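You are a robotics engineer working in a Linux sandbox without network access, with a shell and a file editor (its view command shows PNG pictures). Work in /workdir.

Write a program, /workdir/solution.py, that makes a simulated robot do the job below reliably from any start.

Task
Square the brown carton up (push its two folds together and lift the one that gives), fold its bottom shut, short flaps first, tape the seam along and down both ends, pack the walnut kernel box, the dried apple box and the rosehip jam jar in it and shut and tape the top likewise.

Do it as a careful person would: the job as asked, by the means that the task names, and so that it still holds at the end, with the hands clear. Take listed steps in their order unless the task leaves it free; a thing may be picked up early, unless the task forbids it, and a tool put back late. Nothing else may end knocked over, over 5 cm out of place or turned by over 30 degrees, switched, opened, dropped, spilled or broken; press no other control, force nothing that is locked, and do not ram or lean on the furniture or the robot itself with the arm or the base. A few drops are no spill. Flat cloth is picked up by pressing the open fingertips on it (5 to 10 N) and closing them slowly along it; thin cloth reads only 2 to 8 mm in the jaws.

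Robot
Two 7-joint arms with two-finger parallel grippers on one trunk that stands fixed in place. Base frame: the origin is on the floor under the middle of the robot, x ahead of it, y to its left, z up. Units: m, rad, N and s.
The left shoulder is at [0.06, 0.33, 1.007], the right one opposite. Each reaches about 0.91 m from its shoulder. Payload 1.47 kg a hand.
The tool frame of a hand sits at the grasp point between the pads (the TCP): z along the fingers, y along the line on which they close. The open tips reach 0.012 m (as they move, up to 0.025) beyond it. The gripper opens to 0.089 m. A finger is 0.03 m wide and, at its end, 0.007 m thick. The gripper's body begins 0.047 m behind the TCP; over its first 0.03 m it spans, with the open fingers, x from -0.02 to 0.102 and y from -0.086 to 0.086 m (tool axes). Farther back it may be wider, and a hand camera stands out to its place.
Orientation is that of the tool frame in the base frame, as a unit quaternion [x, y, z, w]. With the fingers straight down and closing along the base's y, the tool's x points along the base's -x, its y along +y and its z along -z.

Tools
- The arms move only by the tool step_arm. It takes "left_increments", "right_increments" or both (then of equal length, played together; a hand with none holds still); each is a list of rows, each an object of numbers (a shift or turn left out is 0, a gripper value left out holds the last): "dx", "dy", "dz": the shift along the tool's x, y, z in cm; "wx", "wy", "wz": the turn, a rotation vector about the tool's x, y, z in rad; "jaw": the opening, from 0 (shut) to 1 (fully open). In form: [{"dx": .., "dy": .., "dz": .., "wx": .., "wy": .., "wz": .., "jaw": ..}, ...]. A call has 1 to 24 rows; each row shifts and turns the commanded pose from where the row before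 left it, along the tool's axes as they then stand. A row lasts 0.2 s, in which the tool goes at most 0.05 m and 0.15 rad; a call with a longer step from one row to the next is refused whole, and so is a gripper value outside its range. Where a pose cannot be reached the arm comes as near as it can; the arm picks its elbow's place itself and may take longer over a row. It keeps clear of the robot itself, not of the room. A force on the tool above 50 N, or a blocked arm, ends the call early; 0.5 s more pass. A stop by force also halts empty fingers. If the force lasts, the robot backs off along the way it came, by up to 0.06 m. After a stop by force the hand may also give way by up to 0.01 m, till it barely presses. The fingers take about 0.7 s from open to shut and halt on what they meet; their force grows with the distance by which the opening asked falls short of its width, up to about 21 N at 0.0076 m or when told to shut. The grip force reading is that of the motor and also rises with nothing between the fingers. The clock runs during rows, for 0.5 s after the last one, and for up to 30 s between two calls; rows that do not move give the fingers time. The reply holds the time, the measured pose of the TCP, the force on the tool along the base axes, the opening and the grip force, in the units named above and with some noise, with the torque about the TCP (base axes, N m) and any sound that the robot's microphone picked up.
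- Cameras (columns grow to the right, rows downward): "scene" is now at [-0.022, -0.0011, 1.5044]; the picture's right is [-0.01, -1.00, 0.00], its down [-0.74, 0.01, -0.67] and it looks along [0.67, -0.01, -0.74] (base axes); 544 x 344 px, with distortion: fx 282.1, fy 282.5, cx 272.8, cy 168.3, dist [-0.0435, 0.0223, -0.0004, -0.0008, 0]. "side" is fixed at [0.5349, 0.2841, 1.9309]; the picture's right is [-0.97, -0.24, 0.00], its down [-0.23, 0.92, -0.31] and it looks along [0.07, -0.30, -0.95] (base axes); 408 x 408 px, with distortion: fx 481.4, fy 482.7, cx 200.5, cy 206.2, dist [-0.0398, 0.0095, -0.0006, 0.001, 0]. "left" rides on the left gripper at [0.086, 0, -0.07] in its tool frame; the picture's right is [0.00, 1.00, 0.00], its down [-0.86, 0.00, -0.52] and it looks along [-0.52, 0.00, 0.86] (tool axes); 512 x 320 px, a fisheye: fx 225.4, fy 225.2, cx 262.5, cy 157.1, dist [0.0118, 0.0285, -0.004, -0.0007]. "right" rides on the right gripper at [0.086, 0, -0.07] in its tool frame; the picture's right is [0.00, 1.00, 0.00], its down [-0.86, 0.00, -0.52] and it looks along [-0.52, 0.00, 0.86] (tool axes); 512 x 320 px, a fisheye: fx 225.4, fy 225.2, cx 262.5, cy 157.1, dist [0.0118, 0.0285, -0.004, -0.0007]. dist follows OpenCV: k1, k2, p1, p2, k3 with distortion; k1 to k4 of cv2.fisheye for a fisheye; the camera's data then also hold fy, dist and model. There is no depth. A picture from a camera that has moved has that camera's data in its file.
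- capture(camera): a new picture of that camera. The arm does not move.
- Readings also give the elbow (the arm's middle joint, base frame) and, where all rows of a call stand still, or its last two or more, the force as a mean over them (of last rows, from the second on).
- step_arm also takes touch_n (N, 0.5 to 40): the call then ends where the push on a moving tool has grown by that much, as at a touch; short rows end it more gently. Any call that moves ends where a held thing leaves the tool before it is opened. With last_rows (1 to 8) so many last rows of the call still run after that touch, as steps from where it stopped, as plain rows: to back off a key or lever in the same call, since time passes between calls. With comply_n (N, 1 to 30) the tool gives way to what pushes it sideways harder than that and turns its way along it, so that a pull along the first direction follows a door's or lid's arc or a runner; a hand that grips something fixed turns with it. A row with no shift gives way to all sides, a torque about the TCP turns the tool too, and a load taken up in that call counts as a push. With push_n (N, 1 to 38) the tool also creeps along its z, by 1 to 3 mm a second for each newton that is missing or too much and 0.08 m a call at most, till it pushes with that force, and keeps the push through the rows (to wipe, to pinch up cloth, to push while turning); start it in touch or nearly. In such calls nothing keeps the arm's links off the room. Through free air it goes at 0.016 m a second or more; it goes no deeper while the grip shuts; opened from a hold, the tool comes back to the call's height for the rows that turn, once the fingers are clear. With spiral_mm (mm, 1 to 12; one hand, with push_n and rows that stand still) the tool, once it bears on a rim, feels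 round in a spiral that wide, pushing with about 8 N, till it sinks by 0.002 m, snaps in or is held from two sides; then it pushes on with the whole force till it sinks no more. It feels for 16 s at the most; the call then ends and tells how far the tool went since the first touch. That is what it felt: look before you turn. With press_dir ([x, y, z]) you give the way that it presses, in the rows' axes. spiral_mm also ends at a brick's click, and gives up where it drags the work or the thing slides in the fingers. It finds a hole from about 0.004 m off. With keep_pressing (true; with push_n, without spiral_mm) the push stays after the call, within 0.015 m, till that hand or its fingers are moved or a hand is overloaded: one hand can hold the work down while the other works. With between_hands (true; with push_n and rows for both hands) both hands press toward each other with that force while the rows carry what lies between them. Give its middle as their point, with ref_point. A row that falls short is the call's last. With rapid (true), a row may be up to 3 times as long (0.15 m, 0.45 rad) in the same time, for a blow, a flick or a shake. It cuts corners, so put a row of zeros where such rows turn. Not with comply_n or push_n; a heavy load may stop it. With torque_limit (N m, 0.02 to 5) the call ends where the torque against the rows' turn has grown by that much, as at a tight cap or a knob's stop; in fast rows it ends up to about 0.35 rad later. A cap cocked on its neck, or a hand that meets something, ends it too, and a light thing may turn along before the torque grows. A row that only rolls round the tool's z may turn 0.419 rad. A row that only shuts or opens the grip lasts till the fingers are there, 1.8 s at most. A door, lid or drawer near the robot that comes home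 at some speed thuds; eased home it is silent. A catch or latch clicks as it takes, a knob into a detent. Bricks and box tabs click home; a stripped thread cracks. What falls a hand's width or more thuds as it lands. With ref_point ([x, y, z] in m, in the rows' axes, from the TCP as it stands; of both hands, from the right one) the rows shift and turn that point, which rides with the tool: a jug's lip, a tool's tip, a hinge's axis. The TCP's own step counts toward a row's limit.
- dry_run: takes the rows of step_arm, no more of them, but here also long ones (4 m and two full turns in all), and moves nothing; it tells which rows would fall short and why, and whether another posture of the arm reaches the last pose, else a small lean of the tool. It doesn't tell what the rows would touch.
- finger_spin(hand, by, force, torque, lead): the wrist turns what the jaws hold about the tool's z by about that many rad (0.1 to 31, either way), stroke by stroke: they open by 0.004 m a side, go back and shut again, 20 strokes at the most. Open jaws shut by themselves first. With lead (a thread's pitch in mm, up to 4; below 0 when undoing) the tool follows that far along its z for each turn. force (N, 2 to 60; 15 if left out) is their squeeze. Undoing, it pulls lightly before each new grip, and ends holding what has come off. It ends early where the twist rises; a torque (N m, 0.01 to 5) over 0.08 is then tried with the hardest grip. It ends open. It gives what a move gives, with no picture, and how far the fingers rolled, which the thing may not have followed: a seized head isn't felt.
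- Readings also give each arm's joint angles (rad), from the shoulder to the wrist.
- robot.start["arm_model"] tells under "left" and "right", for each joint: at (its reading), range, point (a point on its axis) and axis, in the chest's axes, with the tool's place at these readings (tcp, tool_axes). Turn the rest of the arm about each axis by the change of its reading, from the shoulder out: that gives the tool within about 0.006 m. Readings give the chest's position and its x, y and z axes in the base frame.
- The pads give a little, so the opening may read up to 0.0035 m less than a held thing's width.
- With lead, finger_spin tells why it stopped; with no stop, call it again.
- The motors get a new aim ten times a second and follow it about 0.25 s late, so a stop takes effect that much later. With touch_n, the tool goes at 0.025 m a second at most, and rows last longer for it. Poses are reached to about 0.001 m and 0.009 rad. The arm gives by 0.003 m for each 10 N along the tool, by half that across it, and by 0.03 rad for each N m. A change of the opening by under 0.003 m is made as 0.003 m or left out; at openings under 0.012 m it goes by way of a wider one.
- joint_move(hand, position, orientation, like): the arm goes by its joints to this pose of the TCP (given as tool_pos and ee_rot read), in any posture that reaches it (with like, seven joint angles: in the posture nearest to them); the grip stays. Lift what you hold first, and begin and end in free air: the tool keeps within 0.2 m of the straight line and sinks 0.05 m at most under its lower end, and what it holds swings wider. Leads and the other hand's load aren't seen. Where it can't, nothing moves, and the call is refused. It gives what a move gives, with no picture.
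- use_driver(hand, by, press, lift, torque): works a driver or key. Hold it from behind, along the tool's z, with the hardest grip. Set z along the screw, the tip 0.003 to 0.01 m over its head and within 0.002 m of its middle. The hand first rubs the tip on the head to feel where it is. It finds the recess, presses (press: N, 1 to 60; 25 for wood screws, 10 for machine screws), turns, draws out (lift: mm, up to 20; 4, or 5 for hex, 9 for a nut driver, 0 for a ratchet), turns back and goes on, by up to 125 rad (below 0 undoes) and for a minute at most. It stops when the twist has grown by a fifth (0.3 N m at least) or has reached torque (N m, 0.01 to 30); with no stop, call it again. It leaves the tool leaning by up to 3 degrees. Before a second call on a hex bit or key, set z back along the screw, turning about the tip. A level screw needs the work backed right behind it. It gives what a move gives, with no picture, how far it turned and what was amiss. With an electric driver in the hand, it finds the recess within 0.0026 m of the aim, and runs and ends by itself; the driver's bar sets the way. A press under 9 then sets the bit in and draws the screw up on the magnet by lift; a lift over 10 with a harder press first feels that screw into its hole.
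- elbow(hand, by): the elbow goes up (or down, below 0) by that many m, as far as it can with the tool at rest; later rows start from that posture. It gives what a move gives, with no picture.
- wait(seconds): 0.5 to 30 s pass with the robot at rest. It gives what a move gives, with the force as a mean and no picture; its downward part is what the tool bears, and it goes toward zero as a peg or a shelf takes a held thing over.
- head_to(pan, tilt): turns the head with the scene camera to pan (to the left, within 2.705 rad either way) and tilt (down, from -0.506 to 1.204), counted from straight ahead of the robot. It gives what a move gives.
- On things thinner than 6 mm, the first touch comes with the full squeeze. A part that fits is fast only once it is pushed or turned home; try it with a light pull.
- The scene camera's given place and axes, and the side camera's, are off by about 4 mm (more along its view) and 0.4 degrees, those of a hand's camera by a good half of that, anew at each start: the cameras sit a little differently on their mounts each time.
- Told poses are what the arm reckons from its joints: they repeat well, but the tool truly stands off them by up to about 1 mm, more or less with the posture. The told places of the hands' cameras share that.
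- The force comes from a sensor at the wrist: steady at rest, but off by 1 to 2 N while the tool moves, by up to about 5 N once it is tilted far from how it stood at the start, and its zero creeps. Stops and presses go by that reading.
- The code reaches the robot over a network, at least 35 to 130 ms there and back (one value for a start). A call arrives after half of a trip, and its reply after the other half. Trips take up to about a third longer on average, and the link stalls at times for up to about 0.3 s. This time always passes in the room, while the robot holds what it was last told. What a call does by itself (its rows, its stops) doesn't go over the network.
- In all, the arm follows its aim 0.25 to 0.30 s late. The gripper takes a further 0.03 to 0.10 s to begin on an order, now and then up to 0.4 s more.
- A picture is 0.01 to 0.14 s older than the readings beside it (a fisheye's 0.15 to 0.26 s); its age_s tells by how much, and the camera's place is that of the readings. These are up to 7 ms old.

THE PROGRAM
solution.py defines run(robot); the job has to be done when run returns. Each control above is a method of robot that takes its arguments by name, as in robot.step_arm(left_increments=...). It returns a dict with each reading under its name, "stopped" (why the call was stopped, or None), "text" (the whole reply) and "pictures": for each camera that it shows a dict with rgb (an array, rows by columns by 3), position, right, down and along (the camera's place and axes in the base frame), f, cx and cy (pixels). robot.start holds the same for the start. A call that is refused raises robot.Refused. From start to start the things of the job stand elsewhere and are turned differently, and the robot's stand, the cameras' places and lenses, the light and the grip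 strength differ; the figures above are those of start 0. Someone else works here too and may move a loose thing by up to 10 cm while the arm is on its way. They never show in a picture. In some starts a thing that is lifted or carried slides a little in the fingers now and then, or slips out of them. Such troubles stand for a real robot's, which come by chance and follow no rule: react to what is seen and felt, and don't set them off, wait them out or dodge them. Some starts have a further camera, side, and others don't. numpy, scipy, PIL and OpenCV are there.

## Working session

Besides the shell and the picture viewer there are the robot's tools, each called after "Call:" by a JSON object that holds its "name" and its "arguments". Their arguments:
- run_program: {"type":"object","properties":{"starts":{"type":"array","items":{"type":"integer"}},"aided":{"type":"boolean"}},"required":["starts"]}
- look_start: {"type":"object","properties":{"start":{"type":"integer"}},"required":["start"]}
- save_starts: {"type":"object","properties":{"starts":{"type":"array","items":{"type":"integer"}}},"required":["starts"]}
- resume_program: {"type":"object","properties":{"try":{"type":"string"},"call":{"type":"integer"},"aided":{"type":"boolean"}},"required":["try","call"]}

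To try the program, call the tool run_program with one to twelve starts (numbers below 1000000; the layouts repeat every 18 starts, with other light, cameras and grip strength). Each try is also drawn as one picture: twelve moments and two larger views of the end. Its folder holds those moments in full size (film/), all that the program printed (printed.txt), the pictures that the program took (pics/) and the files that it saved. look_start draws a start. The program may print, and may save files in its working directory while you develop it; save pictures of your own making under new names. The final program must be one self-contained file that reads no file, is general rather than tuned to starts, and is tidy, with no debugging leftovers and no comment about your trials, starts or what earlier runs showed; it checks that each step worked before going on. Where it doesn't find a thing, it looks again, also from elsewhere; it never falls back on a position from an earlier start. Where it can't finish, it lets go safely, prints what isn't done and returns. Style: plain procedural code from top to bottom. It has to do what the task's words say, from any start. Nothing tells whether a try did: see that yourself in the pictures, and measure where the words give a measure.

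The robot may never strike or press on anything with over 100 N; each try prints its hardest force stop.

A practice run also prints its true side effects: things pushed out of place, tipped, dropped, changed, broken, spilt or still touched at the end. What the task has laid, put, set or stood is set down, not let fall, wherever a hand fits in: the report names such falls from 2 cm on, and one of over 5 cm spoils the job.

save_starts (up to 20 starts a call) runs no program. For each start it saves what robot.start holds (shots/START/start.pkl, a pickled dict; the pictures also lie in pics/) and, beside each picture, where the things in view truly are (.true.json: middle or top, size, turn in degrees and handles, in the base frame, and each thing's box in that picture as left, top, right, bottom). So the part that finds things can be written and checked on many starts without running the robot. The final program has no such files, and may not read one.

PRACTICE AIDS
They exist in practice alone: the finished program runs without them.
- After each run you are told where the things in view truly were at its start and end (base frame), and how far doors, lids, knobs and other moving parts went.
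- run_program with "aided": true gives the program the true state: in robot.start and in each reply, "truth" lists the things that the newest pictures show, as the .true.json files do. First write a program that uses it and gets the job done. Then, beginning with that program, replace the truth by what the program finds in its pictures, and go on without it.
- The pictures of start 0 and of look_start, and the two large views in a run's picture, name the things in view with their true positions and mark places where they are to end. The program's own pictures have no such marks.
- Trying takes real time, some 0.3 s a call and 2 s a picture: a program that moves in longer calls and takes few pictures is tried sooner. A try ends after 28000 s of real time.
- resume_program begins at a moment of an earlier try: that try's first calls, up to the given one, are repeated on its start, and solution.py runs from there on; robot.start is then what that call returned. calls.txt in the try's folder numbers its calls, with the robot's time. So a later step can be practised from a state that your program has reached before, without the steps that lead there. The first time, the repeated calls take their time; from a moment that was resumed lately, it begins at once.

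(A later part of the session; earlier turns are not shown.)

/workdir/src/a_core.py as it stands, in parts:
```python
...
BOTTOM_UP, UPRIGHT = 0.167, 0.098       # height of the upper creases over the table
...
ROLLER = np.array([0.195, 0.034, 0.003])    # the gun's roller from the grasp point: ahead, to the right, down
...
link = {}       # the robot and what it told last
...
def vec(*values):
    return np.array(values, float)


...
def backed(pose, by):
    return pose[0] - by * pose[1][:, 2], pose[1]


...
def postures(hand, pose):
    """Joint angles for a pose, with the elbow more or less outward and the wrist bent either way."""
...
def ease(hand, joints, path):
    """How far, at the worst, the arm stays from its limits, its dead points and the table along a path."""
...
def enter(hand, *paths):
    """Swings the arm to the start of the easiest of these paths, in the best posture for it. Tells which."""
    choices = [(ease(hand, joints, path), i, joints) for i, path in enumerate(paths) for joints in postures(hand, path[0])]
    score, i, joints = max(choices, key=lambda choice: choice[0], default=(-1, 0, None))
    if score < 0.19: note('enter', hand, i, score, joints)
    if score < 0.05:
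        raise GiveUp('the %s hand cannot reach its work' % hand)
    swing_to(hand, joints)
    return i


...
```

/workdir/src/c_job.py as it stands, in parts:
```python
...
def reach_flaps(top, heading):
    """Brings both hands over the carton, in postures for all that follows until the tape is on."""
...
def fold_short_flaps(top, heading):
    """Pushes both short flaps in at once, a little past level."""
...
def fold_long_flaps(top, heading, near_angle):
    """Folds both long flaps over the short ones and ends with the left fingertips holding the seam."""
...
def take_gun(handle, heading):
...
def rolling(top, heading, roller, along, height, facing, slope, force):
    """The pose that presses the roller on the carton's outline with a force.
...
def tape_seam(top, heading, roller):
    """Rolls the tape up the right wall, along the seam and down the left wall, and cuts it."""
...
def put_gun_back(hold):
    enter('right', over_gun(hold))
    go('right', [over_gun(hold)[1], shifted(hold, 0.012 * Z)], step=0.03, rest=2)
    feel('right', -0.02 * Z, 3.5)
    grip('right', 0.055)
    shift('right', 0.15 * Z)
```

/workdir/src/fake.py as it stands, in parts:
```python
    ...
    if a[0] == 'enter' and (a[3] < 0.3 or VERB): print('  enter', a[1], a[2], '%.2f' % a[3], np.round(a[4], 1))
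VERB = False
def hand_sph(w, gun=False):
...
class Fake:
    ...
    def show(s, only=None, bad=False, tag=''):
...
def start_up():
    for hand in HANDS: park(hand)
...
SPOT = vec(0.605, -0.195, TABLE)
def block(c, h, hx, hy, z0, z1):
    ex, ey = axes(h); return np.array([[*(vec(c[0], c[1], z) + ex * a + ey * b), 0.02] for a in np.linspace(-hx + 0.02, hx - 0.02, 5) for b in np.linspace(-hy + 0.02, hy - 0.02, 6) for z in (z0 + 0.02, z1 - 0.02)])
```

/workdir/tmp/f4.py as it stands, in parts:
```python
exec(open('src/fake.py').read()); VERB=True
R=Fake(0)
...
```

Call:
{"name": "run_program", "arguments": {"starts": [0,19,21,22,25,27,29,31,32,33,34], "aided": true}}

```text
start 0: the program ran to its end; ended at 49 s after 38 calls; force stops 0; side effects: none; picture: runs/050_start0/film.png
truly, at the start (base frame, m): brown carton middle [0.674, -0.18, 0.742], turned -90.0 degrees; walnut kernel box middle [0.626, 0.177, 0.769], turned -15.0 degrees; brown carton inside top [0.632, -0.18, 0.813], turned -90.0 degrees; dried apple box middle [0.601, 0.085, 0.767], turned -10.0 degrees; rosehip jam jar middle [0.65, 0.266, 0.781], turned -5.0 degrees; brown carton left bottom flap middle [0.595, -0.15, 0.748], turned to 0.0 degrees (shut 90.0, open 0.0); brown carton front bottom flap middle [0.591, -0.18, 0.742], turned to 0.0 degrees (shut 90.0, open 0.0); brown carton back bottom flap middle [0.591, -0.32, 0.751], turned to 0.0 degrees (shut 90.0, open 0.0); brown carton left wall middle [0.674, -0.15, 0.748], turned to 2.0 degrees (shut 90.0, open 0.0); brown carton back wall middle [0.674, -0.32, 0.751], turned to 178.0 degrees (shut 90.0, open 0.0)
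truly, at the end (base frame, m): brown carton middle [0.674, -0.18, 0.742], turned -90.0 degrees; walnut kernel box middle [0.626, 0.177, 0.769], turned -15.0 degrees; brown carton inside top [0.632, -0.18, 0.813], turned -90.0 degrees; dried apple box middle [0.601, 0.085, 0.767], turned -10.0 degrees; rosehip jam jar middle [0.65, 0.266, 0.781], turned -5.0 degrees; blue tape gun middle [0.719, -0.513, 0.769], turned 0.0 degrees; brown carton right wall middle [0.674, -0.35, 0.744], turned to 2.0 degrees (shut 90.0, open 0.0); brown carton right bottom flap middle [0.594, -0.35, 0.744], turned to -0.0 degrees (shut 90.0, open 0.0); brown carton back wall middle [0.674, -0.32, 0.751], turned to 178.0 degrees (shut 90.0, open 0.0); brown carton back bottom flap middle [0.591, -0.32, 0.751], turned to 0.0 degrees (shut 90.0, open 0.0); brown carton right top flap middle [0.754, -0.35, 0.744], turned to -0.0 degrees (shut 90.0, open 0.0); brown carton back top flap middle [0.758, -0.32, 0.751], turned to 0.0 degrees (shut 90.0, open 0.0); produce board middle [0.625, 0.174, 0.744], turned -15.0 degrees; brown carton front bottom flap middle [0.591, -0.18, 0.742], turned to 0.0 degrees (shut 90.0, open 0.0); brown carton front top flap middle [0.758, -0.18, 0.742], turned to 0.0 degrees (shut 90.0, open 0.0); brown carton left wall middle [0.674, -0.15, 0.748], turned to 2.0 degrees (shut 90.0, open 0.0)
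truly, parts that move: brown carton left bottom flap turns from 90 (shut) to 0 (open) degrees: 0 at the start, 0 to 0 on the way, 0 at the end; brown carton front bottom flap turns from 90 (shut) to 0 (open) degrees: 0 at the start, 0 to 0 on the way, 0 at the end; brown carton back bottom flap turns from 90 (shut) to 0 (open) degrees: 0 at the start, 0 to 0 on the way, 0 at the end; brown carton left wall turns from 90 (shut) to 0 (open) degrees: 2 at the start, 2 to 2 on the way, 2 at the end; brown carton back wall turns from 90 (shut) to 0 (open) degrees: 178 at the start, 178 to 178 on the way, 178 at the end; brown carton back top flap turns from 90 (shut) to 0 (open) degrees: 0 at the start, 0 to 0 on the way, 0 at the end; brown carton front top flap turns from 90 (shut) to 0 (open) degrees: 0 at the start, 0 to 0 on the way, 0 at the end; brown carton left top flap turns from 90 (shut) to 0 (open) degrees: 0 at the start, 0 to 0 on the way, 0 at the end
#34 GUN [0.665 -0.529] 0.0000 grip 21.3 torque [0.140 0.190 0.200] -3.1
#38 end th 2.0 [0.674 -0.180 0.742] yaw -90.0 tilt 0

start 19: the program ran to its end; ended at 49 s after 38 calls; force stops 0; side effects: none; picture: runs/050_start19/film.png
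truly, at the start (base frame, m): brown carton middle [0.655, -0.252, 0.742], turned -67.0 degrees; walnut kernel box middle [0.689, 0.058, 0.769], turned 137.0 degrees; brown carton inside top [0.616, -0.268, 0.813], turned -67.0 degrees; dried apple box middle [0.754, 0.128, 0.767], turned 142.0 degrees; rosehip jam jar middle [0.626, -0.009, 0.781], turned 147.0 degrees; brown carton back bottom flap middle [0.632, -0.413, 0.751], turned to 0.0 degrees (shut 90.0, open 0.0); brown carton front bottom flap middle [0.578, -0.284, 0.742], turned to 0.0 degrees (shut 90.0, open 0.0); brown carton left bottom flap middle [0.569, -0.255, 0.748], turned to 0.0 degrees (shut 90.0, open 0.0); brown carton back wall middle [0.709, -0.381, 0.751], turned to 178.0 degrees (shut 90.0, open 0.0); brown carton left wall middle [0.643, -0.224, 0.748], turned to 2.0 degrees (shut 90.0, open 0.0); blue tape gun middle [0.688, -0.581, 0.769], turned 7.0 degrees; brown carton back top flap middle [0.786, -0.348, 0.751], turned to 0.0 degrees (shut 90.0, open 0.0); brown carton left top flap middle [0.717, -0.193, 0.748], turned to 0.0 degrees (shut 90.0, open 0.0); brown carton front top flap middle [0.732, -0.219, 0.742], turned to 0.0 degrees (shut 90.0, open 0.0)
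truly, at the end (base frame, m): brown carton middle [0.655, -0.252, 0.742], turned -67.0 degrees; walnut kernel box middle [0.689, 0.058, 0.769], turned 137.0 degrees; brown carton inside top [0.616, -0.268, 0.813], turned -67.0 degrees; dried apple box middle [0.754, 0.128, 0.767], turned 142.0 degrees; rosehip jam jar middle [0.626, -0.009, 0.781], turned 147.0 degrees; blue tape gun middle [0.688, -0.583, 0.769], turned 7.0 degrees; brown carton right bottom flap middle [0.647, -0.439, 0.744], turned to -0.0 degrees (shut 90.0, open 0.0); brown carton back bottom flap middle [0.632, -0.413, 0.751], turned to 0.0 degrees (shut 90.0, open 0.0); brown carton right wall middle [0.721, -0.409, 0.744], turned to 2.0 degrees (shut 90.0, open 0.0); produce board middle [0.691, 0.061, 0.744], turned 137.0 degrees; brown carton back wall middle [0.709, -0.381, 0.751], turned to 178.0 degrees (shut 90.0, open 0.0); brown carton right top flap middle [0.794, -0.377, 0.744], turned to -0.0 degrees (shut 90.0, open 0.0); brown carton back top flap middle [0.786, -0.348, 0.751], turned to 0.0 degrees (shut 90.0, open 0.0); brown carton front bottom flap middle [0.578, -0.284, 0.742], turned to 0.0 degrees (shut 90.0, open 0.0); brown carton left bottom flap middle [0.569, -0.255, 0.748], turned to 0.0 degrees (shut 90.0, open 0.0); brown carton left top flap middle [0.717, -0.193, 0.748], turned to 0.0 degrees (shut 90.0, open 0.0)
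truly, parts that move: brown carton back bottom flap turns from 90 (shut) to 0 (open) degrees: 0 at the start, 0 to 0 on the way, 0 at the end; brown carton front bottom flap turns from 90 (shut) to 0 (open) degrees: 0 at the start, 0 to 0 on the way, 0 at the end; brown carton left bottom flap turns from 90 (shut) to 0 (open) degrees: 0 at the start, 0 to 0 on the way, 0 at the end; brown carton back wall turns from 90 (shut) to 0 (open) degrees: 178 at the start, 178 to 178 on the way, 178 at the end; brown carton left wall turns from 90 (shut) to 0 (open) degrees: 2 at the start, 2 to 2 on the way, 2 at the end; brown carton back top flap turns from 90 (shut) to 0 (open) degrees: 0 at the start, 0 to 0 on the way, 0 at the end; brown carton left top flap turns from 90 (shut) to 0 (open) degrees: 0 at the start, 0 to 0 on the way, 0 at the end; brown carton front top flap turns from 90 (shut) to 0 (open) degrees: 0 at the start, 0 to 0 on the way, 0 at the end
#34 GUN [0.637 -0.606] 7.0 grip 27.9 torque [0.304 0.108 0.102] -3.1
#38 end th 2.0 [0.655 -0.252 0.742] yaw -67.0 tilt 0

start 21: the program ran to its end; ended at 44 s after 37 calls; force stops 0; side effects: none; picture: runs/050_start21/film.png
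truly, at the start (base frame, m): brown carton middle [0.642, -0.224, 0.742], turned -78.0 degrees; walnut kernel box middle [0.756, 0.144, 0.769], turned -5.0 degrees; brown carton inside top [0.601, -0.232, 0.813], turned -78.0 degrees; dried apple box middle [0.747, 0.049, 0.767], turned 0.0 degrees; rosehip jam jar middle [0.764, 0.236, 0.781], turned 5.0 degrees; brown carton left bottom flap middle [0.558, -0.21, 0.748], turned to 0.0 degrees (shut 90.0, open 0.0); brown carton front bottom flap middle [0.56, -0.241, 0.742], turned to 0.0 degrees (shut 90.0, open 0.0); brown carton left wall middle [0.636, -0.194, 0.748], turned to 2.0 degrees (shut 90.0, open 0.0); brown carton back bottom flap middle [0.588, -0.378, 0.751], turned to 0.0 degrees (shut 90.0, open 0.0); brown carton back wall middle [0.67, -0.361, 0.751], turned to 178.0 degrees (shut 90.0, open 0.0)
truly, at the end (base frame, m): brown carton middle [0.642, -0.224, 0.742], turned -78.0 degrees; walnut kernel box middle [0.756, 0.144, 0.769], turned -5.0 degrees; brown carton inside top [0.601, -0.232, 0.813], turned -78.0 degrees; dried apple box middle [0.747, 0.049, 0.767], turned 0.0 degrees; rosehip jam jar middle [0.764, 0.236, 0.781], turned 5.0 degrees; blue tape gun middle [0.722, -0.547, 0.769], turned 18.0 degrees; brown carton right bottom flap middle [0.598, -0.406, 0.744], turned to -0.0 degrees (shut 90.0, open 0.0); brown carton right wall middle [0.676, -0.391, 0.744], turned to 2.0 degrees (shut 90.0, open 0.0); brown carton back bottom flap middle [0.588, -0.378, 0.751], turned to 0.0 degrees (shut 90.0, open 0.0); brown carton back wall middle [0.67, -0.361, 0.751], turned to 178.0 degrees (shut 90.0, open 0.0); brown carton right top flap middle [0.754, -0.375, 0.744], turned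 to -0.0 degrees (shut 90.0, open 0.0); produce board middle [0.755, 0.141, 0.744], turned -5.0 degrees; brown carton back top flap middle [0.752, -0.344, 0.751], turned to 0.0 degrees (shut 90.0, open 0.0); brown carton front bottom flap middle [0.56, -0.241, 0.742], turned to 0.0 degrees (shut 90.0, open 0.0); brown carton left bottom flap middle [0.558, -0.21, 0.748], turned to 0.0 degrees (shut 90.0, open 0.0); brown carton front top flap middle [0.724, -0.207, 0.742], turned to 0.0 degrees (shut 90.0, open 0.0)
truly, parts that move: brown carton left bottom flap turns from 90 (shut) to 0 (open) degrees: 0 at the start, 0 to 0 on the way, 0 at the end; brown carton front bottom flap turns from 90 (shut) to 0 (open) degrees: 0 at the start, 0 to 0 on the way, 0 at the end; brown carton left wall turns from 90 (shut) to 0 (open) degrees: 2 at the start, 2 to 2 on the way, 2 at the end; brown carton back bottom flap turns from 90 (shut) to 0 (open) degrees: 0 at the start, 0 to 0 on the way, 0 at the end; brown carton back wall turns from 90 (shut) to 0 (open) degrees: 178 at the start, 178 to 178 on the way, 178 at the end; brown carton back top flap turns from 90 (shut) to 0 (open) degrees: 0 at the start, 0 to 0 on the way, 0 at the end; brown carton front top flap turns from 90 (shut) to 0 (open) degrees: 0 at the start, 0 to 0 on the way, 0 at the end; brown carton left top flap turns from 90 (shut) to 0 (open) degrees: 0 at the start, 0 to 0 on the way, 0 at the end
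#3 !! start_up:719/park:347 joint_move POSTURE [-0.653, -0.054, 0.093, 1.873, -0.096, 1.452, 1.367] for [-0.85 -0.06  0.28  1.88 -0.09  1.45  1.36] F [-0.0000 -1.000 0.0000] [-0.0000 0.0000 0.0000]
#4 !! start_up:719/park:347 joint_move POSTURE [-0.634, 0.042, 0.087, 1.819, -0.12, 1.464, 0.768] for [-0.87  0.05  0.33  1.82 -0.13  1.47  0.78] F [-0.0000 0.0000 0.0000] [-0.0000 -0.0000 0.0000]
#33 GUN [0.677 -0.581] 18.0 grip 27.6 torque [0.268 0.0435 0.246] -3.0
#37 end th 2.0 [0.642 -0.224 0.742] yaw -78.0 tilt 0

start 22: the program ran to its end; ended at 50 s after 39 calls; force stops 0; side effects: none; picture: runs/050_start22/film.png
truly, at the start (base frame, m): brown carton middle [0.643, -0.194, 0.742], turned -84.0 degrees; walnut kernel box middle [0.707, 0.196, 0.769], turned 2.0 degrees; brown carton inside top [0.601, -0.198, 0.813], turned -84.0 degrees; dried apple box middle [0.71, 0.101, 0.767], turned 7.0 degrees; rosehip jam jar middle [0.704, 0.288, 0.781], turned 12.0 degrees; brown carton back bottom flap middle [0.574, -0.342, 0.751], turned to 0.0 degrees (shut 90.0, open 0.0); brown carton front bottom flap middle [0.56, -0.203, 0.742], turned to 0.0 degrees (shut 90.0, open 0.0); brown carton back wall middle [0.657, -0.333, 0.751], turned to 178.0 degrees (shut 90.0, open 0.0); brown carton left bottom flap middle [0.56, -0.172, 0.748], turned to 0.0 degrees (shut 90.0, open 0.0); brown carton left wall middle [0.64, -0.164, 0.748], turned to 2.0 degrees (shut 90.0, open 0.0); brown carton back top flap middle [0.741, -0.325, 0.751], turned to 0.0 degrees (shut 90.0, open 0.0); brown carton front top flap middle [0.726, -0.185, 0.742], turned to 0.0 degrees (shut 90.0, open 0.0); brown carton left top flap middle [0.719, -0.156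, 0.748], turned to 0.0 degrees (shut 90.0, open 0.0); blue tape gun middle [0.721, -0.518, 0.769], turned 2.0 degrees
truly, at the end (base frame, m): brown carton middle [0.643, -0.194, 0.742], turned -84.0 degrees; walnut kernel box middle [0.707, 0.196, 0.769], turned 2.0 degrees; brown carton inside top [0.601, -0.198, 0.813], turned -84.0 degrees; dried apple box middle [0.71, 0.101, 0.767], turned 7.0 degrees; rosehip jam jar middle [0.704, 0.288, 0.781], turned 12.0 degrees; blue tape gun middle [0.721, -0.52, 0.769], turned 2.0 degrees; brown carton right wall middle [0.66, -0.363, 0.744], turned to 2.0 degrees (shut 90.0, open 0.0); brown carton right bottom flap middle [0.581, -0.371, 0.744], turned to -0.0 degrees (shut 90.0, open 0.0); brown carton back wall middle [0.657, -0.333, 0.751], turned to 178.0 degrees (shut 90.0, open 0.0); brown carton back bottom flap middle [0.574, -0.342, 0.751], turned to 0.0 degrees (shut 90.0, open 0.0); brown carton right top flap middle [0.74, -0.355, 0.744], turned to -0.0 degrees (shut 90.0, open 0.0); brown carton back top flap middle [0.741, -0.325, 0.751], turned to 0.0 degrees (shut 90.0, open 0.0); produce board middle [0.707, 0.193, 0.744], turned 2.0 degrees; brown carton front bottom flap middle [0.56, -0.203, 0.742], turned to 0.0 degrees (shut 90.0, open 0.0); brown carton front top flap middle [0.726, -0.185, 0.742], turned to 0.0 degrees (shut 90.0, open 0.0); brown carton left wall middle [0.64, -0.164, 0.748], turned to 2.0 degrees (shut 90.0, open 0.0)
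truly, parts that move: brown carton back bottom flap turns from 90 (shut) to 0 (open) degrees: 0 at the start, 0 to 0 on the way, 0 at the end; brown carton front bottom flap turns from 90 (shut) to 0 (open) degrees: 0 at the start, 0 to 0 on the way, 0 at the end; brown carton back wall turns from 90 (shut) to 0 (open) degrees: 178 at the start, 178 to 178 on the way, 178 at the end; brown carton left bottom flap turns from 90 (shut) to 0 (open) degrees: 0 at the start, 0 to 0 on the way, 0 at the end; brown carton left wall turns from 90 (shut) to 0 (open) degrees: 2 at the start, 2 to 2 on the way, 2 at the end; brown carton back top flap turns from 90 (shut) to 0 (open) degrees: 0 at the start, 0 to 0 on the way, 0 at the end; brown carton front top flap turns from 90 (shut) to 0 (open) degrees: 0 at the start, 0 to 0 on the way, 0 at the end; brown carton left top flap turns from 90 (shut) to 0 (open) degrees: 0 at the start, 0 to 0 on the way, 0 at the end
#35 GUN [0.668 -0.539] 2.0 grip 28.0 torque [0.236 0.105 0.216] -3.9
#39 end th 2.0 [0.643 -0.194 0.742] yaw -84.0 tilt 0

start 25: the program ran to its end; ended at 49 s after 37 calls; force stops 0; side effects: none; picture: runs/050_start25/film.png
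truly, at the start (base frame, m): brown carton middle [0.662, -0.178, 0.742], turned -85.0 degrees; walnut kernel box middle [0.816, 0.161, 0.769], turned 102.0 degrees; brown carton inside top [0.62, -0.181, 0.813], turned -85.0 degrees; dried apple box middle [0.909, 0.181, 0.767], turned 108.0 degrees; rosehip jam jar middle [0.726, 0.142, 0.781], turned 112.0 degrees; brown carton back bottom flap middle [0.591, -0.324, 0.751], turned to 0.0 degrees (shut 90.0, open 0.0); brown carton back wall middle [0.675, -0.317, 0.751], turned to 178.0 degrees (shut 90.0, open 0.0); brown carton front bottom flap middle [0.579, -0.185, 0.742], turned to 0.0 degrees (shut 90.0, open 0.0); brown carton left bottom flap middle [0.58, -0.155, 0.748], turned to 0.0 degrees (shut 90.0, open 0.0); brown carton back top flap middle [0.758, -0.31, 0.751], turned to 0.0 degrees (shut 90.0, open 0.0); brown carton left wall middle [0.66, -0.148, 0.748], turned to 2.0 degrees (shut 90.0, open 0.0); blue tape gun middle [0.69, -0.544, 0.769], turned -4.0 degrees; brown carton front top flap middle [0.746, -0.17, 0.742], turned to 0.0 degrees (shut 90.0, open 0.0); brown carton left top flap middle [0.739, -0.141, 0.748], turned to 0.0 degrees (shut 90.0, open 0.0)
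truly, at the end (base frame, m): brown carton middle [0.662, -0.178, 0.742], turned -85.0 degrees; walnut kernel box middle [0.816, 0.161, 0.769], turned 102.0 degrees; brown carton inside top [0.62, -0.181, 0.813], turned -85.0 degrees; dried apple box middle [0.909, 0.181, 0.767], turned 108.0 degrees; rosehip jam jar middle [0.726, 0.142, 0.781], turned 112.0 degrees; blue tape gun middle [0.69, -0.546, 0.769], turned -4.0 degrees; brown carton right bottom flap middle [0.598, -0.354, 0.744], turned to -0.0 degrees (shut 90.0, open 0.0); brown carton right wall middle [0.677, -0.347, 0.744], turned to 2.0 degrees (shut 90.0, open 0.0); brown carton back bottom flap middle [0.591, -0.324, 0.751], turned to 0.0 degrees (shut 90.0, open 0.0); produce board middle [0.819, 0.162, 0.744], turned 102.0 degrees; brown carton back wall middle [0.675, -0.317, 0.751], turned to 178.0 degrees (shut 90.0, open 0.0); brown carton right top flap middle [0.757, -0.34, 0.744], turned to -0.0 degrees (shut 90.0, open 0.0); brown carton back top flap middle [0.758, -0.31, 0.751], turned to 0.0 degrees (shut 90.0, open 0.0); brown carton front bottom flap middle [0.579, -0.185, 0.742], turned to 0.0 degrees (shut 90.0, open 0.0); brown carton left top flap middle [0.739, -0.141, 0.748], turned to 0.0 degrees (shut 90.0, open 0.0); yellow t-shirt middle [0.971, 0.418, 0.772], its own corners (two of the hem, then the upper outer ends) [[0.975, 0.339, 0.741], [0.967, 0.411, 0.741], [1.069, 0.467, 0.741], [0.894, 0.363, 0.741]], the middle of its top edge [0.993, 0.502, 0.745], 21% lying open
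truly, parts that move: brown carton back bottom flap turns from 90 (shut) to 0 (open) degrees: 0 at the start, 0 to 0 on the way, 0 at the end; brown carton back wall turns from 90 (shut) to 0 (open) degrees: 178 at the start, 178 to 178 on the way, 178 at the end; brown carton front bottom flap turns from 90 (shut) to 0 (open) degrees: 0 at the start, 0 to 0 on the way, 0 at the end; brown carton left bottom flap turns from 90 (shut) to 0 (open) degrees: 0 at the start, 0 to 0 on the way, 0 at the end; brown carton back top flap turns from 90 (shut) to 0 (open) degrees: 0 at the start, 0 to 0 on the way, 0 at the end; brown carton left wall turns from 90 (shut) to 0 (open) degrees: 2 at the start, 2 to 2 on the way, 2 at the end; brown carton front top flap turns from 90 (shut) to 0 (open) degrees: 0 at the start, 0 to 0 on the way, 0 at the end; brown carton left top flap turns from 90 (shut) to 0 (open) degrees: 0 at the start, 0 to 0 on the way, 0 at the end
#33 GUN [0.635 -0.559] -4.0 grip 28.2 torque [0.161 0.0552 0.280] -3.4
#37 end th 2.0 [0.662 -0.178 0.742] yaw -85.0 tilt 0

start 27: the program ran to its end; ended at 46 s after 36 calls; force stops 0; side effects: none; picture: runs/050_start27/film.png
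truly, at the start (base frame, m): brown carton middle [0.664, -0.219, 0.742], turned -97.0 degrees; walnut kernel box middle [0.778, 0.159, 0.769], turned -14.0 degrees; brown carton inside top [0.622, -0.213, 0.813], turned -97.0 degrees; dried apple box middle [0.755, 0.067, 0.767], turned -9.0 degrees; rosehip jam jar middle [0.801, 0.249, 0.781], turned -4.0 degrees; brown carton front bottom flap middle [0.581, -0.208, 0.742], turned to 0.0 degrees (shut 90.0, open 0.0); brown carton left bottom flap middle [0.588, -0.178, 0.748], turned to 0.0 degrees (shut 90.0, open 0.0); brown carton back bottom flap middle [0.563, -0.347, 0.751], turned to 0.0 degrees (shut 90.0, open 0.0); brown carton left wall middle [0.668, -0.189, 0.748], turned to 2.0 degrees (shut 90.0, open 0.0); brown carton back wall middle [0.646, -0.357, 0.751], turned to 178.0 degrees (shut 90.0, open 0.0); brown carton left top flap middle [0.747, -0.199, 0.748], turned to 0.0 degrees (shut 90.0, open 0.0); brown carton front top flap middle [0.747, -0.229, 0.742], turned to 0.0 degrees (shut 90.0, open 0.0)
truly, at the end (base frame, m): brown carton middle [0.664, -0.219, 0.742], turned -97.0 degrees; walnut kernel box middle [0.778, 0.159, 0.769], turned -14.0 degrees; brown carton inside top [0.622, -0.213, 0.813], turned -97.0 degrees; dried apple box middle [0.755, 0.067, 0.767], turned -9.0 degrees; rosehip jam jar middle [0.801, 0.249, 0.781], turned -4.0 degrees; blue tape gun middle [0.732, -0.549, 0.769], turned -9.0 degrees; brown carton right wall middle [0.642, -0.387, 0.744], turned to 2.0 degrees (shut 90.0, open 0.0); brown carton right top flap middle [0.722, -0.397, 0.744], turned to -0.0 degrees (shut 90.0, open 0.0); brown carton back wall middle [0.646, -0.357, 0.751],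 turned to 178.0 degrees (shut 90.0, open 0.0); brown carton back top flap middle [0.729, -0.368, 0.751], turned to 0.0 degrees (shut 90.0, open 0.0); brown carton back bottom flap middle [0.563, -0.347, 0.751], turned to 0.0 degrees (shut 90.0, open 0.0); produce board middle [0.777, 0.157, 0.744], turned -14.0 degrees; brown carton front top flap middle [0.747, -0.229, 0.742], turned to 0.0 degrees (shut 90.0, open 0.0); brown carton front bottom flap middle [0.581, -0.208, 0.742], turned to 0.0 degrees (shut 90.0, open 0.0); brown carton left wall middle [0.668, -0.189, 0.748], turned to 2.0 degrees (shut 90.0, open 0.0); brown carton left top flap middle [0.747, -0.199, 0.748], turned to 0.0 degrees (shut 90.0, open 0.0)
truly, parts that move: brown carton front bottom flap turns from 90 (shut) to 0 (open) degrees: 0 at the start, 0 to 0 on the way, 0 at the end; brown carton left bottom flap turns from 90 (shut) to 0 (open) degrees: 0 at the start, 0 to 0 on the way, 0 at the end; brown carton back bottom flap turns from 90 (shut) to 0 (open) degrees: 0 at the start, 0 to 0 on the way, 0 at the end; brown carton left wall turns from 90 (shut) to 0 (open) degrees: 2 at the start, 2 to 2 on the way, 2 at the end; brown carton back wall turns from 90 (shut) to 0 (open) degrees: 178 at the start, 178 to 178 on the way, 178 at the end; brown carton left top flap turns from 90 (shut) to 0 (open) degrees: 0 at the start, 0 to 0 on the way, 0 at the end; brown carton front top flap turns from 90 (shut) to 0 (open) degrees: 0 at the start, 0 to 0 on the way, 0 at the end; brown carton back top flap turns from 90 (shut) to 0 (open) degrees: 0 at the start, 0 to 0 on the way, 0 at the end
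#32 GUN [0.677 -0.557] -9.0 grip 27.8 torque [0.349 0.338 0.0800] -2.6
#36 end th 2.0 [0.664 -0.219 0.742] yaw -97.0 tilt 0

start 29: the program crashed; ended at 19 s after 19 calls; force stops 0; side effects: none; picture: runs/050_start29/film.png
truly, at the start (base frame, m): brown carton middle [0.67, -0.133, 0.742], turned -81.0 degrees; walnut kernel box middle [0.696, 0.218, 0.769], turned -149.0 degrees; brown carton inside top [0.629, -0.14, 0.813], turned -81.0 degrees; dried apple box middle [0.647, 0.3, 0.767], turned -144.0 degrees; rosehip jam jar middle [0.744, 0.139, 0.781], turned -139.0 degrees; brown carton left bottom flap middle [0.587, -0.116, 0.748], turned to 0.0 degrees (shut 90.0, open 0.0); brown carton front bottom flap middle [0.588, -0.146, 0.742], turned to 0.0 degrees (shut 90.0, open 0.0); brown carton back bottom flap middle [0.61, -0.284, 0.751], turned to 0.0 degrees (shut 90.0, open 0.0); brown carton left wall middle [0.666, -0.103, 0.748], turned to 2.0 degrees (shut 90.0, open 0.0); brown carton back wall middle [0.693, -0.271, 0.751], turned to 178.0 degrees (shut 90.0, open 0.0); brown carton left top flap middle [0.745, -0.09, 0.748], turned to 0.0 degrees (shut 90.0, open 0.0); brown carton front top flap middle [0.753, -0.119, 0.742], turned to 0.0 degrees (shut 90.0, open 0.0)
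truly, at the end (base frame, m): walnut kernel box middle [0.696, 0.218, 0.769], turned -149.0 degrees; brown carton inside top [0.629, -0.14, 0.813], turned -81.0 degrees; dried apple box middle [0.647, 0.3, 0.767], turned -144.0 degrees; rosehip jam jar middle [0.744, 0.139, 0.781], turned -139.0 degrees; blue tape gun middle [0.707, -0.477, 0.769], turned -10.0 degrees; brown carton right bottom flap middle [0.619, -0.313, 0.744], turned to -0.0 degrees (shut 90.0, open 0.0); brown carton back bottom flap middle [0.61, -0.284, 0.751], turned to 0.0 degrees (shut 90.0, open 0.0)
truly, parts that move: brown carton left bottom flap turns from 90 (shut) to 0 (open) degrees: 0 at the start, 0 to 0 on the way, 0 at the end; brown carton front bottom flap turns from 90 (shut) to 0 (open) degrees: 0 at the start, 0 to 0 on the way, 0 at the end; brown carton back bottom flap turns from 90 (shut) to 0 (open) degrees: 0 at the start, 0 to 0 on the way, 0 at the end; brown carton left wall turns from 90 (shut) to 0 (open) degrees: 2 at the start, 2 to 2 on the way, 2 at the end; brown carton back wall turns from 90 (shut) to 0 (open) degrees: 178 at the start, 178 to 178 on the way, 178 at the end; brown carton left top flap turns from 90 (shut) to 0 (open) degrees: 0 at the start, 0 to 0 on the way, 0 at the end; brown carton front top flap turns from 90 (shut) to 0 (open) degrees: 0 at the start, 0 to 0 on the way, 0 at the end; brown carton back top flap turns from 90 (shut) to 0 (open) degrees: 0 at the start, 0 to 0 on the way, 0 at the end
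#3 !! start_up:719/park:347 joint_move POSTURE [-0.871, -0.056, 0.223, 1.874, -0.075, 1.452, 1.274] for [-1.03 -0.06  0.37  1.88 -0.07  1.45  1.26] F [-0.0000 0.0000 0.0000] [0.0000 -0.0000 0.0000]
#4 !! start_up:719/park:347 joint_move POSTURE [-0.831, 0.042, 0.227, 1.817, -0.108, 1.466, 0.707] for [-1.01  0.05  0.42  1.82 -0.12  1.47  0.72] F [-0.0000 0.0000 0.0000] [0.0000 -0.0000 0.0000]
Traceback (most recent call last):
  File "solution.py", line 727, in run
    try: f(robot)
         ~^^^^^^^
  File "solution.py", line 749, in run
    fold, h = t_flat(); goods = t_goods(); handle, gh = t_gun()
              ~~~~~~^^
  File "solution.py", line 705, in t_flat
    b = truth(C + ' back wall')[C + ' back wall']; h = heading_of(-np.array(b['axis'])); p = np.array(b['centre']) + 0.24 * axes(h)[1]; p[2] = TABLE
        ~~~~~~~~~~~~~~~~~~~~~~~^^^^^^^^^^^^^^^^^^
KeyError: 'brown carton back wall'

start 31: the program ran to its end; ended at 48 s after 36 calls; force stops 0; side effects: none; picture: runs/050_start31/film.png
truly, at the start (base frame, m): brown carton middle [0.652, -0.193, 0.742], turned -72.0 degrees; walnut kernel box middle [0.712, 0.088, 0.769], turned -12.0 degrees; brown carton inside top [0.612, -0.206, 0.813], turned -72.0 degrees; dried apple box middle [0.693, -0.005, 0.767], turned -6.0 degrees; rosehip jam jar middle [0.731, 0.178, 0.781], turned -2.0 degrees; brown carton left bottom flap middle [0.567, -0.189, 0.748], turned to 0.0 degrees (shut 90.0, open 0.0); brown carton front bottom flap middle [0.572, -0.219, 0.742], turned to 0.0 degrees (shut 90.0, open 0.0); brown carton back bottom flap middle [0.617, -0.352, 0.751], turned to 0.0 degrees (shut 90.0, open 0.0); brown carton left wall middle [0.643, -0.164, 0.748], turned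 to 2.0 degrees (shut 90.0, open 0.0); brown carton back wall middle [0.696, -0.325, 0.751], turned to 178.0 degrees (shut 90.0, open 0.0); brown carton left top flap middle [0.718, -0.139, 0.748], turned to 0.0 degrees (shut 90.0, open 0.0); brown carton front top flap middle [0.732, -0.166, 0.742], turned to 0.0 degrees (shut 90.0, open 0.0); brown carton back top flap middle [0.776, -0.299, 0.751], turned to 0.0 degrees (shut 90.0, open 0.0)
truly, at the end (base frame, m): brown carton middle [0.652, -0.193, 0.742], turned -72.0 degrees; walnut kernel box middle [0.712, 0.088, 0.769], turned -12.0 degrees; brown carton inside top [0.612, -0.206, 0.813], turned -72.0 degrees; dried apple box middle [0.693, -0.005, 0.767], turned -6.0 degrees; rosehip jam jar middle [0.731, 0.178, 0.781], turned -2.0 degrees; blue tape gun middle [0.74, -0.551, 0.769], turned -16.0 degrees; brown carton right bottom flap middle [0.63, -0.379, 0.744], turned to -0.0 degrees (shut 90.0, open 0.0); brown carton back bottom flap middle [0.617, -0.352, 0.751], turned to 0.0 degrees (shut 90.0, open 0.0); brown carton right wall middle [0.706, -0.354, 0.744], turned to 2.0 degrees (shut 90.0, open 0.0); brown carton back wall middle [0.696, -0.325, 0.751], turned to 178.0 degrees (shut 90.0, open 0.0); produce board middle [0.711, 0.085, 0.744], turned -12.0 degrees; brown carton right top flap middle [0.782, -0.329, 0.744], turned to -0.0 degrees (shut 90.0, open 0.0); brown carton back top flap middle [0.776, -0.299, 0.751], turned to 0.0 degrees (shut 90.0, open 0.0); brown carton front bottom flap middle [0.572, -0.219, 0.742], turned to 0.0 degrees (shut 90.0, open 0.0); brown carton left top flap middle [0.718, -0.139, 0.748], turned to 0.0 degrees (shut 90.0, open 0.0); brown carton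 left wall middle [0.643, -0.164, 0.748], turned to 2.0 degrees (shut 90.0, open 0.0)
truly, parts that move: brown carton left bottom flap turns from 90 (shut) to 0 (open) degrees: 0 at the start, 0 to 0 on the way, 0 at the end; brown carton front bottom flap turns from 90 (shut) to 0 (open) degrees: 0 at the start, 0 to 0 on the way, 0 at the end; brown carton back bottom flap turns from 90 (shut) to 0 (open) degrees: 0 at the start, 0 to 0 on the way, 0 at the end; brown carton left wall turns from 90 (shut) to 0 (open) degrees: 2 at the start, 2 to 2 on the way, 2 at the end; brown carton back wall turns from 90 (shut) to 0 (open) degrees: 178 at the start, 178 to 178 on the way, 178 at the end; brown carton left top flap turns from 90 (shut) to 0 (open) degrees: 0 at the start, 0 to 0 on the way, 0 at the end; brown carton front top flap turns from 90 (shut) to 0 (open) degrees: 0 at the start, 0 to 0 on the way, 0 at the end; brown carton back top flap turns from 90 (shut) to 0 (open) degrees: 0 at the start, 0 to 0 on the way, 0 at the end
#32 GUN [0.683 -0.552] -16.0 grip 22.5 torque [0.126 -0.0057 0.135] -3.1
#36 end th 2.0 [0.652 -0.193 0.742] yaw -72.0 tilt 0

start 32: the program crashed; ended at 20 s after 19 calls; force stops 0; side effects: none; picture: runs/050_start32/film.png
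truly, at the start (base frame, m): walnut kernel box middle [0.65, 0.152, 0.769], turned -28.0 degrees; brown carton inside top [0.604, -0.123, 0.813], turned -89.0 degrees; dried apple box middle [0.606, 0.067, 0.767], turned -22.0 degrees; rosehip jam jar middle [0.693, 0.233, 0.781], turned -18.0 degrees; brown carton front bottom flap middle [0.562, -0.124, 0.742], turned to 0.0 degrees (shut 90.0, open 0.0); brown carton left bottom flap middle [0.565, -0.094, 0.748], turned to 0.0 degrees (shut 90.0, open 0.0); brown carton back bottom flap middle [0.565, -0.264, 0.751], turned to 0.0 degrees (shut 90.0, open 0.0); brown carton left wall middle [0.645, -0.092, 0.748], turned to 2.0 degrees (shut 90.0, open 0.0); produce board middle [0.649, 0.149, 0.744], turned -28.0 degrees; brown carton back wall middle [0.649, -0.262, 0.751], turned to 178.0 degrees (shut 90.0, open 0.0); brown carton left top flap middle [0.725, -0.09, 0.748], turned to 0.0 degrees (shut 90.0, open 0.0); brown carton front top flap middle [0.73, -0.12, 0.742], turned to 0.0 degrees (shut 90.0, open 0.0); brown carton back top flap middle [0.733, -0.26, 0.751], turned to 0.0 degrees (shut 90.0, open 0.0)
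truly, at the end (base frame, m): walnut kernel box middle [0.65, 0.152, 0.769], turned -28.0 degrees; brown carton inside top [0.604, -0.123, 0.813], turned -89.0 degrees; dried apple box middle [0.606, 0.067, 0.767], turned -22.0 degrees; rosehip jam jar middle [0.693, 0.233, 0.781], turned -18.0 degrees; blue tape gun middle [0.719, -0.51, 0.769], turned 0.0 degrees; brown carton right bottom flap middle [0.57, -0.294, 0.744], turned to -0.0 degrees (shut 90.0, open 0.0); brown carton back bottom flap middle [0.565, -0.264, 0.751], turned to 0.0 degrees (shut 90.0, open 0.0); brown carton right wall middle [0.65, -0.292, 0.744], turned to 2.0 degrees (shut 90.0, open 0.0)
truly, parts that move: brown carton front bottom flap turns from 90 (shut) to 0 (open) degrees: 0 at the start, 0 to 0 on the way, 0 at the end; brown carton left bottom flap turns from 90 (shut) to 0 (open) degrees: 0 at the start, 0 to 0 on the way, 0 at the end; brown carton back bottom flap turns from 90 (shut) to 0 (open) degrees: 0 at the start, 0 to 0 on the way, 0 at the end; brown carton left wall turns from 90 (shut) to 0 (open) degrees: 2 at the start, 2 to 2 on the way, 2 at the end; brown carton back wall turns from 90 (shut) to 0 (open) degrees: 178 at the start, 178 to 178 on the way, 178 at the end; brown carton left top flap turns from 90 (shut) to 0 (open) degrees: 0 at the start, 0 to 0 on the way, 0 at the end; brown carton front top flap turns from 90 (shut) to 0 (open) degrees: 0 at the start, 0 to 0 on the way, 0 at the end; brown carton back top flap turns from 90 (shut) to 0 (open) degrees: 0 at the start, 0 to 0 on the way, 0 at the end
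#3 !! start_up:719/park:347 joint_move POSTURE [0.187, 0.009, -0.194, 1.822, -0.14, 1.459, -1.515] for [-0.21  0.01  0.21  1.82 -0.14  1.46 -1.52] F [-0.0000 0.0000 -0.0000] [-0.0000 0.0000 0.0000]
#10 !! start_up:719/park:347 joint_move POSTURE [0.063, 0.023, -0.159, 1.81, -0.183, 1.473, -1.269] for [-0.32  0.02  0.22  1.81 -0.19  1.47 -1.26] F [-0.0000 -0.0000 0.0000] [0.0000 0.0000 -0.0000]
Traceback (most recent call last):
  File "solution.py", line 727, in run
    try: f(robot)
         ~^^^^^^^
  File "solution.py", line 749, in run
    fold, h = t_flat(); goods = t_goods(); handle, gh = t_gun()
              ~~~~~~^^
  File "solution.py", line 705, in t_flat
    b = truth(C + ' back wall')[C + ' back wall']; h = heading_of(-np.array(b['axis'])); p = np.array(b['centre']) + 0.24 * axes(h)[1]; p[2] = TABLE
        ~~~~~~~~~~~~~~~~~~~~~~~^^^^^^^^^^^^^^^^^^
KeyError: 'brown carton back wall'

start 33: the program ran to its end; ended at 48 s after 38 calls; force stops 0; side effects: none; picture: runs/050_start33/film.png
truly, at the start (base frame, m): brown carton middle [0.625, -0.196, 0.742], turned -79.0 degrees; walnut kernel box middle [0.769, 0.103, 0.769], turned -26.0 degrees; brown carton inside top [0.584, -0.204, 0.813], turned -79.0 degrees; dried apple box middle [0.728, 0.017, 0.767], turned -20.0 degrees; rosehip jam jar middle [0.808, 0.186, 0.781], turned -15.0 degrees; brown carton left bottom flap middle [0.541, -0.182, 0.748], turned to 0.0 degrees (shut 90.0, open 0.0); brown carton front bottom flap middle [0.543, -0.212, 0.742], turned to 0.0 degrees (shut 90.0, open 0.0); brown carton left wall middle [0.619, -0.167, 0.748], turned to 2.0 degrees (shut 90.0, open 0.0); brown carton back bottom flap middle [0.57, -0.35, 0.751], turned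 to 0.0 degrees (shut 90.0, open 0.0); brown carton back wall middle [0.652, -0.334, 0.751], turned to 178.0 degrees (shut 90.0, open 0.0); brown carton left top flap middle [0.698, -0.151, 0.748], turned to 0.0 degrees (shut 90.0, open 0.0); brown carton front top flap middle [0.707, -0.18, 0.742], turned to 0.0 degrees (shut 90.0, open 0.0)
truly, at the end (base frame, m): brown carton middle [0.625, -0.196, 0.742], turned -79.0 degrees; walnut kernel box middle [0.769, 0.103, 0.769], turned -26.0 degrees; brown carton inside top [0.584, -0.204, 0.813], turned -79.0 degrees; dried apple box middle [0.728, 0.017, 0.767], turned -20.0 degrees; rosehip jam jar middle [0.808, 0.186, 0.781], turned -15.0 degrees; blue tape gun middle [0.696, -0.522, 0.769], turned 20.0 degrees; brown carton right bottom flap middle [0.579, -0.378, 0.744], turned to -0.0 degrees (shut 90.0, open 0.0); brown carton right wall middle [0.658, -0.363, 0.744], turned to 2.0 degrees (shut 90.0, open 0.0); brown carton back bottom flap middle [0.57, -0.35, 0.751], turned to 0.0 degrees (shut 90.0, open 0.0); brown carton back wall middle [0.652, -0.334, 0.751], turned to 178.0 degrees (shut 90.0, open 0.0); brown carton right top flap middle [0.736, -0.348, 0.744], turned to -0.0 degrees (shut 90.0, open 0.0); produce board middle [0.767, 0.1, 0.744], turned -25.0 degrees; brown carton back top flap middle [0.734, -0.317, 0.751], turned to 0.0 degrees (shut 90.0, open 0.0); brown carton left top flap middle [0.698, -0.151, 0.748], turned to 0.0 degrees (shut 90.0, open 0.0); brown carton front bottom flap middle [0.543, -0.212, 0.742], turned to 0.0 degrees (shut 90.0, open 0.0); brown carton left wall middle [0.619, -0.167, 0.748], turned to 2.0 degrees (shut 90.0, open 0.0)
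truly, parts that move: brown carton left bottom flap turns from 90 (shut) to 0 (open) degrees: 0 at the start, 0 to 0 on the way, 0 at the end; brown carton front bottom flap turns from 90 (shut) to 0 (open) degrees: 0 at the start, 0 to 0 on the way, 0 at the end; brown carton left wall turns from 90 (shut) to 0 (open) degrees: 2 at the start, 2 to 2 on the way, 2 at the end; brown carton back bottom flap turns from 90 (shut) to 0 (open) degrees: 0 at the start, 0 to 0 on the way, 0 at the end; brown carton back wall turns from 90 (shut) to 0 (open) degrees: 178 at the start, 178 to 178 on the way, 178 at the end; brown carton left top flap turns from 90 (shut) to 0 (open) degrees: 0 at the start, 0 to 0 on the way, 0 at the end; brown carton front top flap turns from 90 (shut) to 0 (open) degrees: 0 at the start, 0 to 0 on the way, 0 at the end; brown carton back top flap turns from 90 (shut) to 0 (open) degrees: 0 at the start, 0 to 0 on the way, 0 at the end
#34 GUN [0.652 -0.557] 20.0 grip 28.0 torque [0.438 0.398 0.413] -4.3
#38 end th 2.0 [0.625 -0.196 0.742] yaw -79.0 tilt 0

start 34: the program ran to its end; ended at 44 s after 36 calls; force stops 0; side effects: none; picture: runs/050_start34/film.png
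truly, at the start (base frame, m): brown carton middle [0.628, -0.192, 0.742], turned -84.0 degrees; walnut kernel box middle [0.773, 0.086, 0.769], turned 13.0 degrees; brown carton inside top [0.586, -0.197, 0.813], turned -84.0 degrees; dried apple box middle [0.796, -0.006, 0.767], turned 19.0 degrees; rosehip jam jar middle [0.752, 0.176, 0.781], turned 23.0 degrees; brown carton left bottom flap middle [0.545, -0.171, 0.748], turned to 0.0 degrees (shut 90.0, open 0.0); brown carton front bottom flap middle [0.544, -0.202, 0.742], turned to 0.0 degrees (shut 90.0, open 0.0); brown carton back bottom flap middle [0.56, -0.341, 0.751], turned to 0.0 degrees (shut 90.0, open 0.0); brown carton left wall middle [0.624, -0.162, 0.748], turned to 2.0 degrees (shut 90.0, open 0.0); brown carton back wall middle [0.643, -0.331, 0.751], turned to 178.0 degrees (shut 90.0, open 0.0); brown carton left top flap middle [0.704, -0.153, 0.748], turned to 0.0 degrees (shut 90.0, open 0.0); brown carton front top flap middle [0.711, -0.183, 0.742], turned to 0.0 degrees (shut 90.0, open 0.0); brown carton back top flap middle [0.727, -0.322, 0.751], turned to 0.0 degrees (shut 90.0, open 0.0)
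truly, at the end (base frame, m): brown carton middle [0.628, -0.192, 0.742], turned -84.0 degrees; walnut kernel box middle [0.773, 0.086, 0.769], turned 13.0 degrees; brown carton inside top [0.586, -0.197, 0.813], turned -84.0 degrees; dried apple box middle [0.796, -0.006, 0.767], turned 19.0 degrees; rosehip jam jar middle [0.752, 0.176, 0.781], turned 23.0 degrees; blue tape gun middle [0.699, -0.605, 0.769], turned -14.0 degrees; brown carton right bottom flap middle [0.567, -0.37, 0.744], turned to -0.0 degrees (shut 90.0, open 0.0); brown carton right wall middle [0.647, -0.362, 0.744], turned to 2.0 degrees (shut 90.0, open 0.0); produce board middle [0.774, 0.083, 0.744], turned 13.0 degrees; brown carton back bottom flap middle [0.56, -0.341, 0.751], turned to 0.0 degrees (shut 90.0, open 0.0); brown carton back wall middle [0.643, -0.331, 0.751], turned to 178.0 degrees (shut 90.0, open 0.0); brown carton right top flap middle [0.726, -0.352, 0.744], turned to -0.0 degrees (shut 90.0, open 0.0); brown carton back top flap middle [0.727, -0.322, 0.751], turned to 0.0 degrees (shut 90.0, open 0.0); brown carton left top flap middle [0.704, -0.153, 0.748], turned to 0.0 degrees (shut 90.0, open 0.0); brown carton left wall middle [0.624, -0.162, 0.748], turned to 2.0 degrees (shut 90.0, open 0.0); brown carton front top flap middle [0.711, -0.183, 0.742], turned to 0.0 degrees (shut 90.0, open 0.0)
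truly, parts that move: brown carton left bottom flap turns from 90 (shut) to 0 (open) degrees: 0 at the start, 0 to 0 on the way, 0 at the end; brown carton front bottom flap turns from 90 (shut) to 0 (open) degrees: 0 at the start, 0 to 0 on the way, 0 at the end; brown carton back bottom flap turns from 90 (shut) to 0 (open) degrees: 0 at the start, 0 to 0 on the way, 0 at the end; brown carton left wall turns from 90 (shut) to 0 (open) degrees: 2 at the start, 2 to 2 on the way, 2 at the end; brown carton back wall turns from 90 (shut) to 0 (open) degrees: 178 at the start, 178 to 178 on the way, 178 at the end; brown carton left top flap turns from 90 (shut) to 0 (open) degrees: 0 at the start, 0 to 0 on the way, 0 at the end; brown carton front top flap turns from 90 (shut) to 0 (open) degrees: 0 at the start, 0 to 0 on the way, 0 at the end; brown carton back top flap turns from 90 (shut) to 0 (open) degrees: 0 at the start, 0 to 0 on the way, 0 at the end
#3 !! start_up:719/park:347 joint_move POSTURE [-0.649, -0.052, 0.089, 1.869, -0.098, 1.456, 1.372] for [-0.85 -0.06  0.28  1.87 -0.09  1.45  1.36] F [-0.0000 -0.0000 -0.0000] [-0.0000 0.0000 -0.0000]
#4 !! start_up:719/park:347 joint_move POSTURE [-0.632, 0.047, 0.086, 1.812, -0.12, 1.471, 0.771] for [-0.87  0.05  0.33  1.81 -0.13  1.47  0.78] F [-0.0000 1.000 -0.0000] [0.0000 -0.0000 -0.0000]
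#32 GUN [0.642 -0.608] -14.0 grip 28.1 torque [0.320 0.238 0.209] -3.2
#36 end th 2.0 [0.628 -0.192 0.742] yaw -84.0 tilt 0
```

```bash
cd /workdir && cat > tmp/f5.py <<'E'
import sys
exec(open('src/fake.py').read()); VERB=True
for tilt,h,S in ((45,50,SPOT),(45,44,SPOT),(45,38,SPOT),(45,44,vec(0.605,-0.24,0.74))):
  for H in (BOTTOM_UP,UPRIGHT):
    GUN_TILT=tilt; print('==',tilt,h,S,H)
    R=Fake(0); start_up(); top=S+H*Z
    try:
        reach_flaps(top,h); fold_short_flaps(top,h); fold_long_flaps(top,h,0); R.carton=block(S,h,0.075,0.1,0.74,0.74+H); R.log=[]
        VERB=False; hold=take_gun(vec(0.665,-0.55,0.772),0); R.gun=True; VERB=True
        tape_seam(top,h,ROLLER); put_gun_back(hold)
    except GiveUp as e: print(e)
    R.show(None,True); VERB=False
E
sed -i 's/if score < 0.19: note/if score < 0.19 or link.get("verbose"): note/' src/a_core.py; sed -i 's/^VERB = False/VERB = False; link["verbose"] = True/' src/fake.py; python3 tmp/f5.py | cut -c1-160
```

```text
== 45 50 [ 0.605 -0.195  0.74 ] 0.167
  enter left 0 0.21 [-0.2  0.5  1.2  2.5  0.3 -1.2 -0.6]
  enter right 0 0.31 [-0.3  0.7  0.6  0.7 -0.2  1.7 -0.7]Traceback (most recent call last):
  File "/workdir/tmp/f5.py", line 10, in <module>
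    tape_seam(top,h,ROLLER); put_gun_back(hold)
    ~~~~~~~~~^^^^^^^^^^^^^^
  File "job", line 268, in tape_seam
  File "core", line 333, in enter
  File "<string>", line 8, in note
    return _wrapfunc(a, 'round', decimals=decimals, out=out)
    return _wrapit(obj, method, *args, **kwds)
    result = getattr(arr, method)(*args, **kwds)
TypeError: unsupported operand type(s) for *: 'NoneType' and 'float'
```

```bash
cd /workdir && cat > tmp/f5.py <<'E'
import sys
exec(open('src/fake.py').read()); link['verbose']=False
Fake(0)
for tilt in (45,):
 for h in (26,32,38,44,50):
  for S in (SPOT,):
   out=[]
   for H in (BOTTOM_UP,UPRIGHT):
    GUN_TILT=tilt; top=S+H*Z; end,face,tail=0.102,0.002,-0.062
    for s0 in (112,122):
        path=[rolling(top,h,ROLLER,*p) for p in ((-end-0.04,0.0,0,s0-8,0),(-end-0.02,tail,0,s0,0),(-end,face,0,s0,0),(-end,face,90,100,0),(0,face,90,90,0),(end,face,90,55,0),(end,tail,180,35,0),(end+0.06,tail,180,70,0))]
        c=[(ease('right',j,path),j) for j in postures('right',path[0])]
        sc,j=max(c,key=lambda c:c[0],default=(-9,None)); out.append('%.2f'%sc)
   print(tilt,h,out,j, 'far wrist',backed(path[-2],0.29)[0],backed(path[-1],0.29)[0])
E
python3 tmp/f5.py | cut -c1-160
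```

```text
45 26 ['-0.98', '-0.87', '0.11', '-0.90'] [-0.664  0.471  0.374  1.584  0.821  0.927  2.057] far wrist [0.233 0.093 1.033] [ 0.296 -0.036  1.164]
45 32 ['-0.87', '-0.82', '-0.90', '-0.87'] [-0.572  0.59   0.304  1.388  0.781  1.046  2.06 ] far wrist [0.205 0.053 1.033] [ 0.281 -0.069  1.164]
45 38 ['-0.79', '-0.76', '-0.81', '-0.80'] [-0.493  0.729  0.254  1.156  0.745  1.177  2.072] far wrist [0.181 0.01  1.033] [ 0.269 -0.103  1.164]
45 44 ['-0.67', '-1.23', '-0.59', '-0.41'] [-0.55   0.952  0.529  0.855  0.452  1.274  2.186] far wrist [ 0.162 -0.036  1.033] [ 0.262 -0.139  1.164]
45 50 ['-0.46', '-9.00', '-0.14', '-9.00'] None far wrist [ 0.148 -0.083  1.033] [ 0.258 -0.175  1.164]
```

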